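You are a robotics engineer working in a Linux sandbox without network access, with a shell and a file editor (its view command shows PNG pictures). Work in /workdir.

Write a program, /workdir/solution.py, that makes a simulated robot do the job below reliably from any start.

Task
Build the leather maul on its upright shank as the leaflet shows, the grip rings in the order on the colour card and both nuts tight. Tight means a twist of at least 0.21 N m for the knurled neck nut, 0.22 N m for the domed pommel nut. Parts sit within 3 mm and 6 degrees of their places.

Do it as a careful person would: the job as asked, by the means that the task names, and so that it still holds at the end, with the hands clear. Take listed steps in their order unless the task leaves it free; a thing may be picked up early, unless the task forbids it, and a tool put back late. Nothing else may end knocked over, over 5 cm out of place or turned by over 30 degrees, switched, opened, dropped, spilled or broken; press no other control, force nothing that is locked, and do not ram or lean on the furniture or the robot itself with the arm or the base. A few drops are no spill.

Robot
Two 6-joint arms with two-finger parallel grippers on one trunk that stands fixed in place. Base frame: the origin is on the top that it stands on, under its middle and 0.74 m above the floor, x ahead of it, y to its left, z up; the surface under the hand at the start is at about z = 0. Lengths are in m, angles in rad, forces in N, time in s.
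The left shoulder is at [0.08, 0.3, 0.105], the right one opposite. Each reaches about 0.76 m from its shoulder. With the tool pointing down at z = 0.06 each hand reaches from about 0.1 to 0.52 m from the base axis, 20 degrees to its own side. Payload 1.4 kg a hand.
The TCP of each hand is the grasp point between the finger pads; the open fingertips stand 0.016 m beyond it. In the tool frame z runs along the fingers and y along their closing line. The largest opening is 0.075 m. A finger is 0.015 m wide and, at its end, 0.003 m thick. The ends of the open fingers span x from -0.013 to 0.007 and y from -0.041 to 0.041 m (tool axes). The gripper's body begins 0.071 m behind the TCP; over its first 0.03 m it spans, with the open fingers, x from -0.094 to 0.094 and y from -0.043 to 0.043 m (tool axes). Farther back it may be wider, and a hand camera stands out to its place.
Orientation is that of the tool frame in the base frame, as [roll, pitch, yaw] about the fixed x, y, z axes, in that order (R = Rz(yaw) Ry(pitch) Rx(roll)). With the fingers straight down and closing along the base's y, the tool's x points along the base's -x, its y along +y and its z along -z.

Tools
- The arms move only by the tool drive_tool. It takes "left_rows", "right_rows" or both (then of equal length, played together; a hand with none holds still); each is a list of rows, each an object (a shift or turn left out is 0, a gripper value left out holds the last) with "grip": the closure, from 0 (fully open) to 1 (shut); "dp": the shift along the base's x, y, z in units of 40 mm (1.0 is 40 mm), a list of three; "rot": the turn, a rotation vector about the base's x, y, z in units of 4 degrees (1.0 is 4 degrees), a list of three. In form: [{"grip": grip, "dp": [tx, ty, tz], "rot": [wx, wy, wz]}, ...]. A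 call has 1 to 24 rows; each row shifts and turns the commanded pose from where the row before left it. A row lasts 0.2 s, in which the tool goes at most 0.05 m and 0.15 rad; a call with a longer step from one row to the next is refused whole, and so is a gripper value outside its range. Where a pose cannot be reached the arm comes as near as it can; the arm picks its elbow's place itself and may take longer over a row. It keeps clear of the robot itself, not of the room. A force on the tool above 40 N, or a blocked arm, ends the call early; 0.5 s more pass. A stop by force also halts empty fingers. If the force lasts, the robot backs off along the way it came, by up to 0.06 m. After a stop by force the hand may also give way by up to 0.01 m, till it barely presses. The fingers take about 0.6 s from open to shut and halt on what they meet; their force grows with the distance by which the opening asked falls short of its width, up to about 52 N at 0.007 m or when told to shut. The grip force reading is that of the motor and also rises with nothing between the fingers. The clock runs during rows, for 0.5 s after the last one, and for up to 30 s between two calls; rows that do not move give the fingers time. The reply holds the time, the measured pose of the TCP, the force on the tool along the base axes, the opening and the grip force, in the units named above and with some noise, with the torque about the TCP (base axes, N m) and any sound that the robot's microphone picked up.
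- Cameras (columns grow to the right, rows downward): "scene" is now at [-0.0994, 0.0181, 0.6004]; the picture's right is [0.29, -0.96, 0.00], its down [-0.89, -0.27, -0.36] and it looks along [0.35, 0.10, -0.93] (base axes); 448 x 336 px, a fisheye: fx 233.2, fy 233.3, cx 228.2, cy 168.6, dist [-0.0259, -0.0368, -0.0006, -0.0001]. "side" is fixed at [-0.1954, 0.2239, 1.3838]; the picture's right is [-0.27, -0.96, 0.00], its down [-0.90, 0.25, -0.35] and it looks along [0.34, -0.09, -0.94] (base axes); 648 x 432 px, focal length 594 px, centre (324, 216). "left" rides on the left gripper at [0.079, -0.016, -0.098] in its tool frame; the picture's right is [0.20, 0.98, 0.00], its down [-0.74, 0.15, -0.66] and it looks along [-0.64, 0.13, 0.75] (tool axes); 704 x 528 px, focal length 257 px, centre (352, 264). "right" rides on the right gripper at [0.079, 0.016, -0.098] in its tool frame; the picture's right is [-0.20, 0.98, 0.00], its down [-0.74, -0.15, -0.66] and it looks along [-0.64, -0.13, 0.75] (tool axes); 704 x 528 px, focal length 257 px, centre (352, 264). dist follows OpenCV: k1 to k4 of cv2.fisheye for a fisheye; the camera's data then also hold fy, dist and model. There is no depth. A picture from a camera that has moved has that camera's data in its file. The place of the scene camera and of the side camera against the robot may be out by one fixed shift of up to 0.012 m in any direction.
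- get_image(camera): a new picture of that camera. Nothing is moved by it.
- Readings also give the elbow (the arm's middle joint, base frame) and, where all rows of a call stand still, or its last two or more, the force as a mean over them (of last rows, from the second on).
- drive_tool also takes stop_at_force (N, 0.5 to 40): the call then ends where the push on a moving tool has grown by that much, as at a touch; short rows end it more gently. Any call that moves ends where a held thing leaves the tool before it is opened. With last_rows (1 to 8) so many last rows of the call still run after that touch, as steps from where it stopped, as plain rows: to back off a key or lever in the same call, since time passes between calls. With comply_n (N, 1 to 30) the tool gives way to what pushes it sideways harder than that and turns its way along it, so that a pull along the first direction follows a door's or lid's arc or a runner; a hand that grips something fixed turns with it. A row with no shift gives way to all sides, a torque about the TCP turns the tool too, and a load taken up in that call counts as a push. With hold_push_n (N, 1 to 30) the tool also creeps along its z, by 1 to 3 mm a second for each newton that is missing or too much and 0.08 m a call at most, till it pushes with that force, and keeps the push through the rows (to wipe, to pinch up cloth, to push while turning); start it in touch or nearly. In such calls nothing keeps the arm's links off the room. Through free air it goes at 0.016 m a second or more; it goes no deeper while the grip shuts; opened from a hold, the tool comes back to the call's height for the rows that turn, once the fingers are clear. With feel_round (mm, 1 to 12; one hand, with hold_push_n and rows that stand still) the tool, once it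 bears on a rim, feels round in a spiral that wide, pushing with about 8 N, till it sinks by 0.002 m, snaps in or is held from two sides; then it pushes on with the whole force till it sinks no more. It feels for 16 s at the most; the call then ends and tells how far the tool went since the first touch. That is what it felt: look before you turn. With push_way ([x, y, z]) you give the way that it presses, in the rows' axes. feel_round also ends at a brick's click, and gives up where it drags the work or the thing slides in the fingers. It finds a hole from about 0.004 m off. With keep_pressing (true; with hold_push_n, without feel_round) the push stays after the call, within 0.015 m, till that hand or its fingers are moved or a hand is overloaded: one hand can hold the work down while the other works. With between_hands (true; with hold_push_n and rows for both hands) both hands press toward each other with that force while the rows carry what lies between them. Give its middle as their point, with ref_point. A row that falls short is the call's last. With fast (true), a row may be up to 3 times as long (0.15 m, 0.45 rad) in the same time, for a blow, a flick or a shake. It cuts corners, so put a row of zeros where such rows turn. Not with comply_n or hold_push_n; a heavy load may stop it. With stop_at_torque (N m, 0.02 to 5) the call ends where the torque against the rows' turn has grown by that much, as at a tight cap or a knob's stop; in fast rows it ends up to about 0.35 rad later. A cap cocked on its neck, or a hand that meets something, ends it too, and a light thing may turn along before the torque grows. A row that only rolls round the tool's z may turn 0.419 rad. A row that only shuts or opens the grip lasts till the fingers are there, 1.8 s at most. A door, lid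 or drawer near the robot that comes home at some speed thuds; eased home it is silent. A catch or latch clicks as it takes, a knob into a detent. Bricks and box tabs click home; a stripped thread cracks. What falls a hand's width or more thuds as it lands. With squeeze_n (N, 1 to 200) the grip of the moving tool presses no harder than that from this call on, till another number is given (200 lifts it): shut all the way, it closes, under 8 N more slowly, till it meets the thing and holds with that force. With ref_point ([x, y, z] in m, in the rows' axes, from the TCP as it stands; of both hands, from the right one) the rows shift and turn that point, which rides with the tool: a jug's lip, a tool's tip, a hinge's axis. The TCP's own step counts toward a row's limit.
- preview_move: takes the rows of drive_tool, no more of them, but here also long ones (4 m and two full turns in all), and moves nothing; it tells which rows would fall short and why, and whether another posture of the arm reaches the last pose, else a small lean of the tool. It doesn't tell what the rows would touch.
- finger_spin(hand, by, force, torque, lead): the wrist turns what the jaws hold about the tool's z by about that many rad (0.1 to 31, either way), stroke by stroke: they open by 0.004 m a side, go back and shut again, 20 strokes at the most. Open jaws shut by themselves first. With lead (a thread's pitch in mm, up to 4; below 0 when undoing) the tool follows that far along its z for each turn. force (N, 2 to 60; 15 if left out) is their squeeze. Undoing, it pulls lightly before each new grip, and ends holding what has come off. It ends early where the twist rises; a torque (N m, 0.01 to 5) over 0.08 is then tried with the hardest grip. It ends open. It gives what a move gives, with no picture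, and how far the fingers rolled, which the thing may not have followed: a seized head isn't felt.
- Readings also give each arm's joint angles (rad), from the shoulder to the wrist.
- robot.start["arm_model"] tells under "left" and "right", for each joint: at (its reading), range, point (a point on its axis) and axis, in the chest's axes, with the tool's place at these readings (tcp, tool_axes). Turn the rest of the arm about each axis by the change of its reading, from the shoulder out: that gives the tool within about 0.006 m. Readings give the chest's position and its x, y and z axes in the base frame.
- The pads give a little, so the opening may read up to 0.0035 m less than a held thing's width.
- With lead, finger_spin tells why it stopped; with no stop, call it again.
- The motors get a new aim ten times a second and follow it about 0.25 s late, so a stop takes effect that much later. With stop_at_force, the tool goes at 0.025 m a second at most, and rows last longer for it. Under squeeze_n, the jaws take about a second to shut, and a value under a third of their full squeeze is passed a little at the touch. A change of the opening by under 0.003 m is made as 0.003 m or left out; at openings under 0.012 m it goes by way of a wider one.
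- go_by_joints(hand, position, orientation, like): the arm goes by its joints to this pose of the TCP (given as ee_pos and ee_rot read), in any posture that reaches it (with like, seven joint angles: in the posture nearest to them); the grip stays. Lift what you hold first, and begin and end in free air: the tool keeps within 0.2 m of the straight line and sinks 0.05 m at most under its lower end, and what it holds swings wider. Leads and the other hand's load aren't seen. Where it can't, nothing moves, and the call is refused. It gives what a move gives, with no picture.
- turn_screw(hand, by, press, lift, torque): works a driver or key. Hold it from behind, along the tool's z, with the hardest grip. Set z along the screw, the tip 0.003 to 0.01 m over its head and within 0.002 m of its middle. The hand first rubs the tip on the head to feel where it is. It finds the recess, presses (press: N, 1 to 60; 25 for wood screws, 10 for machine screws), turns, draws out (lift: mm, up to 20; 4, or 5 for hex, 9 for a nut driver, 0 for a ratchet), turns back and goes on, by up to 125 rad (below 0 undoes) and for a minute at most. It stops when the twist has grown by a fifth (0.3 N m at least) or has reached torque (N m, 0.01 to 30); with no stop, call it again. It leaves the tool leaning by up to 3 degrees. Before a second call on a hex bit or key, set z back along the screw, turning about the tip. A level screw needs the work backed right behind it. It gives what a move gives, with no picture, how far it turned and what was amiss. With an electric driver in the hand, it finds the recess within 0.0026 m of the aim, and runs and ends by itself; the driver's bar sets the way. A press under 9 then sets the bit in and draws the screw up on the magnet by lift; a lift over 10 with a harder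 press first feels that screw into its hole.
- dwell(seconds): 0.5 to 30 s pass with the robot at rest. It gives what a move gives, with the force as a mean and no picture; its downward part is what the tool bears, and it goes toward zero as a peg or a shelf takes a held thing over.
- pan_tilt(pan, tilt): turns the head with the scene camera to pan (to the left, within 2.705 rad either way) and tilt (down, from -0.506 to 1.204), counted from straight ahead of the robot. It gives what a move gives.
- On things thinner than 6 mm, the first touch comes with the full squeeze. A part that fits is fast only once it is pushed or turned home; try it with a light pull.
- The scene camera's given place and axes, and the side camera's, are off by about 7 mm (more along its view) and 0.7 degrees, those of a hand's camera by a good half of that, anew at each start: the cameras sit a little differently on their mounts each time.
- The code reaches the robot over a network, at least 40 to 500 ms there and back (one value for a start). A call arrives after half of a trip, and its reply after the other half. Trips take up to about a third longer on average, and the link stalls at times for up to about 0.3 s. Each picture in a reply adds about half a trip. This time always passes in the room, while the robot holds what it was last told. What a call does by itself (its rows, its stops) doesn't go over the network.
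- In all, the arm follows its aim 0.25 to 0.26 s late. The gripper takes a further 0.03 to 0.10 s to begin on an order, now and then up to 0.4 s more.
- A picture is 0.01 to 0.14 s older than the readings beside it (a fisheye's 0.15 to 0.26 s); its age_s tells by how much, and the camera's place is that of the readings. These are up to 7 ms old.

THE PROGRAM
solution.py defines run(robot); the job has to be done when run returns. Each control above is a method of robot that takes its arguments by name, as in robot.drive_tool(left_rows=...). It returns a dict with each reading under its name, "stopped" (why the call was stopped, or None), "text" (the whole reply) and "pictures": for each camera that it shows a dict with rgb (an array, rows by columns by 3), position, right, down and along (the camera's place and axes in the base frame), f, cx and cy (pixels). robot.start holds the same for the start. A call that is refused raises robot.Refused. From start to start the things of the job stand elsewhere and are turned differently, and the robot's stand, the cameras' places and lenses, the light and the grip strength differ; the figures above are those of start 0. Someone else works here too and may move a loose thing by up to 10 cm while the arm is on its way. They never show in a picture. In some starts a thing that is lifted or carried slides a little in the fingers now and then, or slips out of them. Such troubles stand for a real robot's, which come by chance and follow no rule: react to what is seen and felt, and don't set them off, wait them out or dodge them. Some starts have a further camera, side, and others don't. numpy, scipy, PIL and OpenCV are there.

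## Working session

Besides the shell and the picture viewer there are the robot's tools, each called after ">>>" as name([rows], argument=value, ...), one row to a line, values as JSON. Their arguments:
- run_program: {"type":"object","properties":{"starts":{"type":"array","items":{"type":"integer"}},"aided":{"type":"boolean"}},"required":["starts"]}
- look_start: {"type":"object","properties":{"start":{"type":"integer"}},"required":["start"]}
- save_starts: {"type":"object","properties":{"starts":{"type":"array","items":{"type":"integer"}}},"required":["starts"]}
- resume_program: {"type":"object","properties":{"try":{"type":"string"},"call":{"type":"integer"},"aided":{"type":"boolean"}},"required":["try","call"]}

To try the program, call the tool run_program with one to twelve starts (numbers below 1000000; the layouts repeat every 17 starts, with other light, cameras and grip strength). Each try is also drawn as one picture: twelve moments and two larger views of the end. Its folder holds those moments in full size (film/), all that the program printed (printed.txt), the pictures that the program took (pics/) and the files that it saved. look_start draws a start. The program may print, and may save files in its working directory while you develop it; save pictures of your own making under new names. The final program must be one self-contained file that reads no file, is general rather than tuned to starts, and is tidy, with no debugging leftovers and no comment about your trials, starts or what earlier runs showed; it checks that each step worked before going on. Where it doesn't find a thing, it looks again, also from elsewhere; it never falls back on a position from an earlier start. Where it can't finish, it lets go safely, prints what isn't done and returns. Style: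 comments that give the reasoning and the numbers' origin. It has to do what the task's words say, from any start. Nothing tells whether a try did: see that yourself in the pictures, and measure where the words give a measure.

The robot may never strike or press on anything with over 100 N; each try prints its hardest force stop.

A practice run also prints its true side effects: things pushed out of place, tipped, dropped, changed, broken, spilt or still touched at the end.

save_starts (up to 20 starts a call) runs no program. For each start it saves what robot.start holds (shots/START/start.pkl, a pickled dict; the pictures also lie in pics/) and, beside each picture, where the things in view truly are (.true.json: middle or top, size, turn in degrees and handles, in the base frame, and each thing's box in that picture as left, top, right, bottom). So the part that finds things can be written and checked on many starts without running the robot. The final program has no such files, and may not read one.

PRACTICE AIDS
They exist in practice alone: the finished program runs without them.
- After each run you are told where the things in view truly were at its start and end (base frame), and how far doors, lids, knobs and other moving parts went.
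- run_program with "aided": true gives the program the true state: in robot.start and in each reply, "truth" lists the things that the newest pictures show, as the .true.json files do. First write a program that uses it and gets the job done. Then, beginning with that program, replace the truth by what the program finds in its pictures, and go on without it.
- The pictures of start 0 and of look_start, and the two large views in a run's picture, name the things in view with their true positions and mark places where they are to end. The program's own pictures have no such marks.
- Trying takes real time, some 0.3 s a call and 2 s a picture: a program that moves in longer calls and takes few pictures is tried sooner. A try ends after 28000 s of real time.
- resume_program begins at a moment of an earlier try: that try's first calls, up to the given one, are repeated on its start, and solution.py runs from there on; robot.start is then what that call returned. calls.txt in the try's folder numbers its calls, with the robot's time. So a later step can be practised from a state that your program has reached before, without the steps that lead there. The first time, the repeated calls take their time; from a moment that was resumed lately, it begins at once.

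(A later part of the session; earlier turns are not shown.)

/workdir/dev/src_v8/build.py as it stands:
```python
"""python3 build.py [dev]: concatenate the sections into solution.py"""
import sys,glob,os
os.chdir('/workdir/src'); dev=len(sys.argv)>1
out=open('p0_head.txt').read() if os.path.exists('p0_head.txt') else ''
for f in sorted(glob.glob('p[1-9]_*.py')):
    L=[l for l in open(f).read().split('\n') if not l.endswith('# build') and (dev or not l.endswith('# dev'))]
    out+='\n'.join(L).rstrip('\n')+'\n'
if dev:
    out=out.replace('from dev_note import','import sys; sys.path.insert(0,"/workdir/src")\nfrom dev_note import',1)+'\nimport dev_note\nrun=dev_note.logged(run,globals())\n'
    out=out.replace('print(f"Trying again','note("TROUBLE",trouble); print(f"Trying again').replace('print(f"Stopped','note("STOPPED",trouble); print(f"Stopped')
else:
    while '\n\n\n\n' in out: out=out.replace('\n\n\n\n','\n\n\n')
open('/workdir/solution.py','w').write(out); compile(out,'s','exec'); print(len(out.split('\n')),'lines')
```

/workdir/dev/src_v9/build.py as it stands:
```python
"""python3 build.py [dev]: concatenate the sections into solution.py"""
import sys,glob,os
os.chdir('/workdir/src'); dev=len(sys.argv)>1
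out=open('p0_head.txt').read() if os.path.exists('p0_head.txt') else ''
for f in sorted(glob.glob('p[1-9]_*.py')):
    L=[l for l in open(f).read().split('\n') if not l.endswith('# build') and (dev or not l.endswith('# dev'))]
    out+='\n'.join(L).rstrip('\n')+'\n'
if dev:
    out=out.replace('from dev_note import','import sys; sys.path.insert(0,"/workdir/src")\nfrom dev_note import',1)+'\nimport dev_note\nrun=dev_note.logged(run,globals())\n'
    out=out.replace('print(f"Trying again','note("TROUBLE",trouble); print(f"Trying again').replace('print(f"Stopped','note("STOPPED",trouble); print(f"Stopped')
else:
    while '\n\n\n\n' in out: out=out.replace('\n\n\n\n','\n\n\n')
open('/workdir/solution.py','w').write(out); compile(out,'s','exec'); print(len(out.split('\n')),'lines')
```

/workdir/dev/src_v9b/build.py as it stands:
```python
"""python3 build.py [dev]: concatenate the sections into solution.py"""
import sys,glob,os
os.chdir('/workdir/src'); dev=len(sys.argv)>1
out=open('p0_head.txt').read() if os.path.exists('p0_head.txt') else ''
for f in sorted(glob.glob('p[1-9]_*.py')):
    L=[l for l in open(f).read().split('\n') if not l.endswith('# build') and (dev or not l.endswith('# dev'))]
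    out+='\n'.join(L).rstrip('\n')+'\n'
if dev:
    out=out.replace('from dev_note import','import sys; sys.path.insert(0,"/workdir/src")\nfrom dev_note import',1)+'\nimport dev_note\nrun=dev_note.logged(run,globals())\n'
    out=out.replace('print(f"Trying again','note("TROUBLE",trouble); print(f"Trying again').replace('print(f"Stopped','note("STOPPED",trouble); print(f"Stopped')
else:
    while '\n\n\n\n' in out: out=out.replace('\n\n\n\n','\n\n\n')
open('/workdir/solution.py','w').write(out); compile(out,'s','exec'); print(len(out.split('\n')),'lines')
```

```bash
cd /workdir/src; ls; ls inject flip stop_after force_resume 2>/dev/null; export OMP_NUM_THREADS=1; python3 build.py; python3 unused.py; wc -l /workdir/solution.py; diff /workdir/solution.py /workdir/dev/final_v7.py && echo same
```

```text
__pycache__
build.py
calls.py
chk.py
chk1.py
ck.py
collect.py
crops.py
data.py
dev_note.py
drops.py
dry.py
dumps.py
e1.py
e2.py
fcases.py
fix1.py
fix10.py
fix11.py
fix12.py
fix13.py
fix14.py
fix15.py
fix16.py
fix17.py
fix18.py
fix2.py
fix3.py
fix4.py
fix5.py
fix6.py
fix7.py
fix8.py
fix9.py
g4.py
g5.py
g6.py
guard.py
guard2.py
guard3.py
moved.py
p0_head.txt
p1_arm.py
p2_room.py
p3_see.py
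p4_map.py
p5_move.py
p6_look.py
p7_job.py
replay.py
resume.py
sub.py
t1.py
t10.py
t11.py
t12.py
t13.py
t14.py
t15.py
t16.py
t17.py
t18.py
t19.py
t2.py
t20.py
t21.py
t22.py
t23.py
t24.py
t25.py
t26.py
t27.py
t27b.py
t28.py
t29.py
t3.py
t30.py
t31.py
t32.py
t33.py
t34.py
t35.py
t36.py
t37.py
t38.py
t39.py
t4.py
t40.py
t41.py
t42.py
t43.py
t44.py
t45.py
t46.py
t47.py
t48.py
t49.py
t5.py
t50.py
t51.py
t52.py
t53.py
t54.py
t55.py
t56.py
t57.py
t58.py
t59.py
t6.py
t60.py
t61.py
t62.py
t63.py
t64.py
t65.py
t66.py
t67.py
t68.py
t69.py
t7.py
t70.py
t71.py
t72.py
t8.py
t9.py
takes.py
tr.py
unused.py
2338 lines
attrs never read set()
long []
2337 /workdir/solution.py
same
```

```bash
cd /workdir; sed -n 1,420p solution.py
```

```text
"""Builds the leather maul on its upright shank.

1. The head's camera finds shank, card and leaflet. Each hand then photographs the parts from
   several sides, which gives their places and, with them, how each arm truly stands.
2. The rings' order is read from the colour card; the parts are told apart by size and colour.
3. Each part is taken at a slant, lined up over the shank's tip by both hand cameras, let down
   the rod and seen to sit on its seat. The nuts are run down and tightened by swinging the hand
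   round the shank.
4. After a fault the hands are cleared, the part is looked for afresh, and the step is repeated.

Lengths are in m and angles in rad, in the base frame, unless something else is said.
"""

import cv2
import numpy as np
from scipy.ndimage import maximum_filter
from scipy.optimize import linear_sum_assignment
from scipy.spatial.distance import cdist
from scipy.spatial.transform import Rotation

UP = np.array([0.0, 0.0, 1.0])
DEG = np.pi / 180


class Trouble(Exception):
    """A step that did not work; the text says which."""


# ---------------------------------------------------------------------------- geometry

def norm(v):
    return np.linalg.norm(v, axis=-1)


def unit(v):
    return v / np.maximum(norm(v), 1e-12)[..., None]


def rot(vector):
    return Rotation.from_rotvec(vector).as_matrix()


def rotvec(R):
    return Rotation.from_matrix(R).as_rotvec()


def turn(axis, angle):
    """Rotations about x, y or z (0, 1, 2) for an array of angles."""
    i, j = (axis + 1) % 3, (axis + 2) % 3
    R = np.zeros(np.shape(angle) + (3, 3))
    R[..., axis, axis] = 1
    R[..., i, i] = R[..., j, j] = np.cos(angle)
    R[..., j, i] = np.sin(angle)
    R[..., i, j] = -R[..., j, i]
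    return R


def aim(yaw, pitch):
    """Tool axes with the closing line level and the fingers `pitch` up from straight down,
    leaning toward the compass direction `yaw`."""
    return turn(2, yaw) @ turn(1, np.pi - pitch)


def at_height(xy, z):
    xy = np.asarray(xy)[..., :2]
    return np.concatenate([xy, np.zeros(xy.shape[:-1] + (1,)) + np.asarray(z)[..., None]], -1)


def grid(*axes):
    return np.stack(np.meshgrid(*axes, indexing="ij"), -1).reshape(-1, len(axes))


COMPASS = turn(2, np.arange(16) * np.pi / 8)[..., 0]      # level directions all round


def picture_pose(picture):
    axes = np.array([picture["right"], picture["down"], picture["along"]]).T
    return np.array(picture["position"], float), Rotation.from_matrix(axes).as_matrix()


# ---------------------------------------------------------------------------- one arm

# Balls that cover the gripper, as x, y, z, radius in tool axes: the data sheet's spans, and
# the rest as the two hands' cameras show it. A finger's y counts from its pad.
FINGER_BALLS = np.array([[-0.003, 0.002, 0.010, 0.009], [-0.005, 0.004, -0.006, 0.012],
                         [-0.012, 0.008, -0.028, 0.017], [-0.008, 0.013, -0.058, 0.019],
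                         [-0.045, 0.013, -0.058, 0.024], [-0.081, 0.016, -0.061, 0.014]])
BODY_BALLS = np.array([[-0.019, 0.022, -0.092, 0.028], [-0.019, -0.022, -0.092, 0.028],
                       [-0.069, 0.022, -0.092, 0.028], [-0.069, -0.022, -0.092, 0.028],
                       [-0.078, 0.0, -0.084, 0.020], [-0.078, 0.0, -0.102, 0.019],
                       [-0.044, 0.0, -0.125, 0.036], [-0.044, 0.0, -0.170, 0.055]])
# The wrist's motor, five balls on the forearm, its heel, the elbow, and four on the upper arm.
LINK_RADII = [0.040] + [0.045] * 5 + [0.055] * 2 + [0.045] * 4
FULL_GAP = 0.075
# Corners of the last 36 mm of a finger, from its outline in the hand's own pictures.
FINGER_END = np.array([[5.2, 0.5, 16], [5.2, 3.5, 16], [-7.4, 0.5, 16], [-7.4, 3.5, 16],
                       [-8.2, 0.5, -20], [6.1, 0.5, -20], [6.1, 8.6, -20]]) / 1000


class Arm:
    """Kinematics of one arm, as read and as it truly stands.

    Joint angles q always mean readings. The true pose differs from the read one by degrees
    and centimetres; `errors` describes that and is estimated from the arm's own pictures:
    6 joint offsets, sag per N m of joints 2 to 4, shift (3) and tilt (2) of the foot, and
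    shift (3) and turn (3) of the camera on its mount. USUAL and SPREAD are the mean and the
    scatter that such fits give for this make of arm; its foot leans back by a degree.
    """

    USUAL = np.r_[np.zeros(6), 0.06 * DEG, np.zeros(6), -1 * DEG, np.zeros(6)]
    SPREAD = np.r_[np.array([0.7, 1.2, 1.2, 3, 1.5, 3, 0.05, 0.15, 0.35]) * DEG, 0.015, 0.008, 0.006,
                   [0.45 * DEG] * 2, [0.004] * 3, [0.35 * DEG] * 3]
    AXES = (2, 1, 1, 1, 0, 2)

    def __init__(self, start, hand):
        self.hand = hand
        self.errors = self.USUAL
        self.load = None
        self.opened = FULL_GAP            # how wide the fingers were when they were last open
        self._measure(start["arm_model"][hand], np.array(start["chest position"]))
        self.read(start)
        p, R = self.fk(self.q)
        eye, eye_axes = picture_pose(start["pictures"][hand])
        self.eye, self.eye_axes = R.T @ (eye - p), R.T @ eye_axes
        self.poses = self._free_poses()

    def _measure(self, model, chest):
        """Link vectors, from the maker's model turned back to where the arm stands straight up."""
        used = [i for i, axis in enumerate(model["axis"]) if np.any(axis)]
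        axes, points = unit(np.array(model["axis"])[used]), np.array(model["point"])[used] + chest
        tcp = np.array(model["tcp"]) + chest
        straight = np.array([0, 0, 0, 0, np.pi / 2, 0])
        for i in reversed(range(6)):
            R = rot(axes[i] * (straight[i] - model["at"][used[i]]))
            tcp = points[i] + R @ (tcp - points[i])
            points[i + 1:] = points[i] + (points[i + 1:] - points[i]) @ R.T
            axes[i + 1:] = axes[i + 1:] @ R.T
        sign = np.sign(axes[range(6), self.AXES])
        self.limits = np.sort((np.array(model["range"])[used] - straight[:, None]) * sign[:, None])
        wrist = [points[5, 0], 0, points[4, 2]]
        nodes = np.array([points[0] * [1, 1, 0], *points[1:4], wrist, wrist, tcp])
        nodes[:, 1] = points[0, 1]
        self.foot, self.links = nodes[0], np.diff(nodes, axis=0)

    def _free_poses(self):
        """A fixed spread of postures above the table, to look from and to route through."""
        low = [0.10, -110 * DEG, 0.10, -70 * DEG, -15 * DEG, -20 * DEG]
        high = [0.45, 110 * DEG, 0.40, 70 * DEG, 65 * DEG, 20 * DEG]
        reach, bearing, z, yaw, pitch, roll = np.random.default_rng(0).uniform(low, high, (30000, 6)).T
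        p = self.foot + np.c_[reach * np.cos(bearing), reach * np.sin(bearing), z]
        q = self.ik(p, aim(bearing + yaw, pitch) @ turn(2, roll))[0]
        return q[(self.room(q) > 0.12) & self.over_table(q)]

    def over_table(self, q):
        """Whether the hand is well inside the table's edges. Nothing is known of what stands beyond."""
        p = self.fk(q)[0]
        return (abs(p[:, 1]) < 0.52) & (p[:, 0] > 0.08)

    def read(self, reply):
        R = Rotation.from_euler("xyz", reply[self.hand + "_ee_rot"]).as_matrix()
        self.q = self.ik(np.array(reply[self.hand + "_ee_pos"]), R)[0]
        self.gap = reply[self.hand + "_finger_gap"]
        self.force = np.array(reply[self.hand + "_force"])
        self.torque = np.array(reply[self.hand + "_wrist_torque"])

    def _chain(self, q):
        """Places of foot, joints and TCP, and the tool's axes."""
        R, points = np.eye(3), [self.foot + np.zeros(q.shape[:-1] + (3,))]
        for i, axis in enumerate(self.AXES):
            R = R @ turn(axis, q[..., i])
            points.append(points[-1] + R @ self.links[i])
        return np.stack(points, -2), R

    def fk(self, q):
        points, R = self._chain(q)
        return points[..., -1, :], R

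    def ik(self, p, R):
        """Elbow-up joint angles, and the room (rad) left to the nearest limit."""
        wrist = p - R @ self.links[5] - self.foot
        q1 = np.arctan2(wrist[..., 1], wrist[..., 0])
        M = turn(2, -q1) @ R
        lean = np.arctan2(M[..., 0, 2], M[..., 2, 2]) % (2 * np.pi)
        q5 = -np.arcsin(np.clip(M[..., 1, 2], -1, 1))
        q6 = np.arctan2(M[..., 1, 0], M[..., 1, 1])
        x = norm(wrist[..., :2]) - self.links[0, 0] - self.links[3, 2] * np.sin(lean)
        z = wrist[..., 2] - self.links[0, 2] - self.links[3, 2] * np.cos(lean)
        a, b = norm(self.links[1:3])
        bend = np.arccos(np.clip((x * x + z * z - a * a - b * b) / (2 * a * b), -1, 1))
        q2 = np.arctan2(x, z) - np.arctan2(b * np.sin(bend), a + b * np.cos(bend))
        q3 = bend - np.arctan2(self.links[2, 0], self.links[2, 2])
        q = np.stack([q1, q2, q3, lean - q2 - q3, q5, q6], -1)
        return q, self.room(q)

    def room(self, q):
        # Under 0.55 rad on joint 3 the elbow is nearly straight and the arm steers badly.
        return np.minimum(np.minimum(q - self.limits[:, 0], self.limits[:, 1] - q).min(-1), q[..., 2] - 0.55)

    def outreach(self, q):
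        """How far the wrist is in front of the first joint's axis, behind which `ik` does not hold."""
        return sum(turn(1, q[..., 1:i + 1].sum(-1))[..., 0, :] @ self.links[i] for i in range(4))

    def _bend(self, q, errors):
        """True joint angles less read ones. Weights (N m at full lever) are rough guesses for an
        arm of this size; the estimated sag makes up for them."""
        hand = 1.3 * np.sin(q[..., 1:4].sum(-1))
        forearm = 4.8 * np.sin(q[..., 1:3].sum(-1) + np.arctan2(self.links[2, 0], self.links[2, 2]))
        upper_arm = 8.0 * np.sin(q[..., 1])
        bend = np.zeros(q.shape) + errors[:6]
        bend[..., 1:4] += errors[6:9] * np.stack([hand + forearm + upper_arm, hand + forearm, hand], -1)
        return bend

    def true_foot(self):
        return self.foot + self.errors[9:12]

    def skeleton(self, q, errors=None):
        errors = self.errors if errors is None else errors
        points, R = self._chain(q + self._bend(q, errors))
        tilt = rot([*errors[12:14], 0])
        return self.foot + errors[9:12] + (points - self.foot) @ tilt.T, tilt @ R

    def tool(self, q=None, errors=None):
        """Where the TCP truly is, and the tool's true axes."""
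        points, R = self.skeleton(self.q if q is None else q, errors)
        return points[..., -1, :], R

    def camera(self, q=None, errors=None):
        errors = self.errors if errors is None else errors
        p, R = self.tool(q, errors)
        return p + R @ (self.eye + errors[14:17]), R @ rot(errors[17:20]) @ self.eye_axes

    def solve(self, p, R):
        """Readings at which the tool truly stands at p, R, and their room."""
        tilt = rot([*self.errors[12:14], 0])
        true, room = self.ik(self.foot + (p - self.foot - self.errors[9:12]) @ tilt, tilt.T @ R)
        q = true - self._bend(true - self._bend(true, self.errors), self.errors)
        return q, np.minimum(room + 0.1, self.room(q))

    def frames(self, q, points):
        """Whether the camera at each posture has each point in the part of its picture that the
        fingers leave free, and the lines from the camera to the points."""
        eye, axes = self.camera(q)
        rays = points - eye[..., None, :]
        local = rays @ axes
        across, down = np.moveaxis(local[..., :2] / np.maximum(local[..., 2:], 1e-3), -1, 0)
        return (abs(across) < 1.2) & (down > -0.88) & (down < np.where(abs(across) > 0.7, 0, -0.3)), rays

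    def finger(self, side):
        """Corners of a finger's end (side 1 or -1) in tool axes."""
        return (FINGER_END + [0, self.gap / 2, 0]) * [1, side, 1]

    def hand_balls(self, gap):
        """Fingers first, then body, camera and what is carried."""
        finger = FINGER_BALLS + [0, gap / 2, 0, 0]
        # The camera is a cube behind its lens, on a stalk from the wrist; the other hand's pictures show both.
        camera = self.eye - 0.014 * self.eye_axes[:, 2]
        stalk = np.linspace([-0.02, 0, -0.125, 0.012], [*camera, 0.012], 6)[1:-1]
        balls = [finger, finger * [1, -1, 1, 1], BODY_BALLS, stalk, [[*camera, 0.023]]]
        if self.load:
            balls.append([[*self.load.centre, self.load.shape.bulk]])
        return np.concatenate(balls)

    def balls(self, q=None, gap=None, errors=None):
        """Centres and radii of balls that cover the hand and then the links."""
        q = self.q if q is None else q
        points, R = self.skeleton(q, errors)
        hand = self.hand_balls(self.gap if gap is None else gap)
        _, shoulder, elbow, bend, wrist, _, tcp = np.moveaxis(points[..., None, :], -3, 0)
        axes = (turn(2, q[..., 0]) @ turn(1, q[..., 1] + q[..., 2]))[..., None, :, :]
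        # The motor of joint 5 stands out from the wrist along that joint's axis, to 0.088,
        # and the forearm starts from a heel that stands out from the elbow.
        motor = wrist + 0.065 * unit(np.cross(wrist - bend, axes[..., 1]))
        heel = elbow + self.links[2, 0] * axes[..., 0]
        fifths = np.linspace(1, 0, 6)[:, None]
        centres = [tcp + hand[:, :3] @ np.swapaxes(R, -1, -2), motor, heel + fifths * (bend - heel),
                   shoulder + fifths[:-1] * (elbow - shoulder)]
        return np.concatenate(centres, -2), np.r_[hand[:, 3], LINK_RADII]


# ---------------------------------------------------------------------------- the things

class Shape:
    """A turned part, given by the radius of the bore in its top face and by its outline as
    (radius, height) pairs, all in mm."""

    def __init__(self, name, bore, *outline):
        self.name, self.bore = name, bore / 1000
        self.profile = np.array(outline) / 1000
        self.radius, self.height = self.profile.max(0)
        self.middle = self.height / 2
        # Fingertips go almost down to the table, but take the tall head above its middle.
        self.hold = 0.003 if self.height < 0.03 else 0.04
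        self.bulk = np.hypot(self.radius, self.height / 2)
        angle = np.linspace(0, 2 * np.pi, 48, endpoint=False)
        self.points = np.array([[r * np.cos(a), r * np.sin(a), z - self.middle]
                                for r, z in self.profile for a in angle])


# Sizes of the kit, measured in calibrated pictures.
HEAD = Shape("head", 6.2, (25, 0), (28, 3), (28, 57), (25, 60))
WIDE_WASHER = Shape("wide washer", 6, (22, 0), (23, 1), (23, 7), (22, 8))
NECK_NUT = Shape("neck nut", 5.6, (15.5, 0), (16.3, 1), (16.3, 13), (15.5, 14))
RING = Shape("ring", 4.2, (15, 0), (16, 1), (16, 9), (15, 10))
SMALL_WASHER = Shape("small washer", 4.2, (15, 0), (16, 1), (16, 7), (15, 8))
POMMEL = Shape("pommel nut", 0, (14, 0), (17, 4), (18, 10), (17, 15), (14, 19), (7, 22))
# On its side the head has to be pinched at the height of its axis.
LYING_HEAD = Shape("head", 6.2, *HEAD.profile * 1000)
LYING_HEAD.hold = 0.022
# The leaflet's order, from the bottom up.
ORDER = [HEAD, WIDE_WASHER, NECK_NUT] + [RING] * 9 + [SMALL_WASHER, POMMEL]
PLATE = np.array([0.09, 0.12, 0.008])    # the board under the socket
SOCKET_TOP = 0.020
SEATS = SOCKET_TOP + np.cumsum([0] + [shape.height for shape in ORDER])
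TIP = 0.211                              # height of the shank's upper end
ROD = 0.004                              # radius of its upper half
LEAN = 30 * DEG                          # card and leaflet lean back by this
ARMS_APART = 0.04                        # the robot itself keeps its arms this far apart
OUTWARD = COMPASS[[4, 12, 0]]            # toward the table's left, right and far edge


class Box:
    """An upright box. `size` is along its heading, across it, and up."""

    def __init__(self, xy, yaw, size):
        self.xy, self.yaw, self.size = np.array(xy, float), yaw, np.array(size)

    def local(self, points):
        return (points - at_height(self.xy, 0)) @ turn(2, self.yaw)

    def distance(self, points):
        return norm(np.maximum(abs(self.local(points)) - self.size * [0.5, 0.5, 1], 0))


class Sign(Box):
    """Card or leaflet: a sheet that leans back over its foot and faces against its heading."""

    def distance(self, points):
        x, _, z = np.moveaxis(self.local(points), -1, 0)
        return np.maximum(super().distance(points), z * np.sin(LEAN) - (x + self.size[0] / 2) * np.cos(LEAN))

    def face(self, right, up):
        """Points of the sheet, counted from the middle of its lower edge."""
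        local = np.stack(np.broadcast_arrays(up * np.sin(LEAN) - self.size[0] / 2, -right, up * np.cos(LEAN)), -1)
        return at_height(self.xy, 0) + local @ turn(2, self.yaw).T


CARD_SIZE = (0.100, 0.200, 0.135)
LEAFLET_SIZE = (0.193, 0.420, 0.265)
# The card's nine colour stripes, from number 1 at the head end: 0.064 wide, 0.01 high.
STRIPES = 0.0305 + 0.01137 * np.arange(9)
STRIPE_MIDDLE = 0.004


class Room:
    """What is known to stand on the table, and how far points are from it."""

    def __init__(self, start):
        self.arms = [Arm(start, hand) for hand in ("left", "right")]
        self.things = []
        self.card = self.leaflet = self.plate = None
        self.base_plates = [Box(arm.foot[:2], 0, (0.072, 0.2, 0.006)) for arm in self.arms]
        self.guarded = [Box(arm.foot[:2], 0, (0.075, 0.215, 0.06)) for arm in self.arms]
        self.edges = np.full(3, 0.41)     # how far OUTWARD the table is known to go; it bears the feet's plates
        self.built = SOCKET_TOP           # how high the shank is filled
        self.jostled = False              # whether it may have been left leaning
        # Until the survey is done, the head's camera and each arm can be 25 mm out.
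        self.doubt = 0.04

    def other(self, arm):
        return self.arms[arm is self.arms[0]]

    def posts(self, skip=None):
        """Upright cylinders as x, y, radius, top."""
        posts = [(-0.02, 0, 0.06, 0.25), (-0.07, 0, 0.06, 0.7)]      # the head's mast leans back
        posts += [(*thing.xy, thing.shape.radius, thing.shape.height) for thing in self.things if thing is not skip]
        if self.plate and skip is not self.plate:
            # The socket, then head, grip and rod with the 2 to 3 mm that they can lean.
            steps = (0.033, SOCKET_TOP), (0.03, min(self.built, SEATS[2])), (0.019, self.built), (ROD + 0.003, TIP)
            posts += [(*self.plate.xy, *step) for step in steps]
        return np.array(posts)

    def distance(self, points, skip=None):
        """Distance to all but the table top and the arms."""
        under = self.plate if skip in self.things and self.floor(skip.xy, skip.shape) else None
        return np.minimum(cylinder_distance(points, self.posts(skip)), self.box_distance(points, under))

    def box_distance(self, points, skip=None):
        boxes = (self.card, self.leaflet, self.plate, *self.base_plates)
        return np.min([box.distance(points) for box in boxes if box not in (None, skip)], 0)

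    def wall_distance(self, points):
        """A wall may rise at any edge of the table. The edges are seen to 0.02, which also covers
        what a window's frame stands out."""
        return (self.edges - 0.02 - points @ OUTWARD.T).min(-1)

    def floor(self, xy, shape):
        """How much the plate raises a part at xy: 5 mm if it leans on the edge, 8 mm if on top."""
        return 0.006 * (self.plate.distance(at_height(xy, 0)) < shape.radius - 0.005)

    def arm_distance(self, points, arm):
        centres, radii = arm.balls()
        nearest = (cdist(points.reshape(-1, 3), centres) - radii).min(1).reshape(points.shape[:-1])
        return np.minimum(nearest, base_distance(points, arm.true_foot()))

    def guard_distance(self, arm, q, gap):
        """For each ball of the hand, the distance to where the robot refuses to take it: near the
        feet, the shoulder and the upper arm. It goes by its readings; the sizes are from preview_move."""
        centres = arm.balls(q, gap, 0 * arm.errors)[0]
        hand, upper_arm = centres[..., :-len(LINK_RADII), :], centres[..., -5:, :]
        shoulder = arm.foot + turn(2, q[..., :1]) @ [0.033, 0, 0.105]
        return np.min([norm(hand - shoulder) - 0.042, norm(hand[..., None, :] - upper_arm[..., None, :, :]).min(-1) - 0.032,
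                       *(box.distance(hand) for box in self.guarded), base_distance(hand, arm.foot)], 0)

    def clearance(self, arm, q, gap=None, touching=None, alone=False):
        """Free space around the arm at postures q. With `touching`, fingers and load may meet
        that thing and the table; with `alone`, all of the other arm but its base is taken to be away."""
        centres, radii = arm.balls(q, gap)
        hand = len(radii) - len(LINK_RADII)
        free = np.minimum(self.distance(centres) - self.doubt, centres[..., 2])
        if touching:
```

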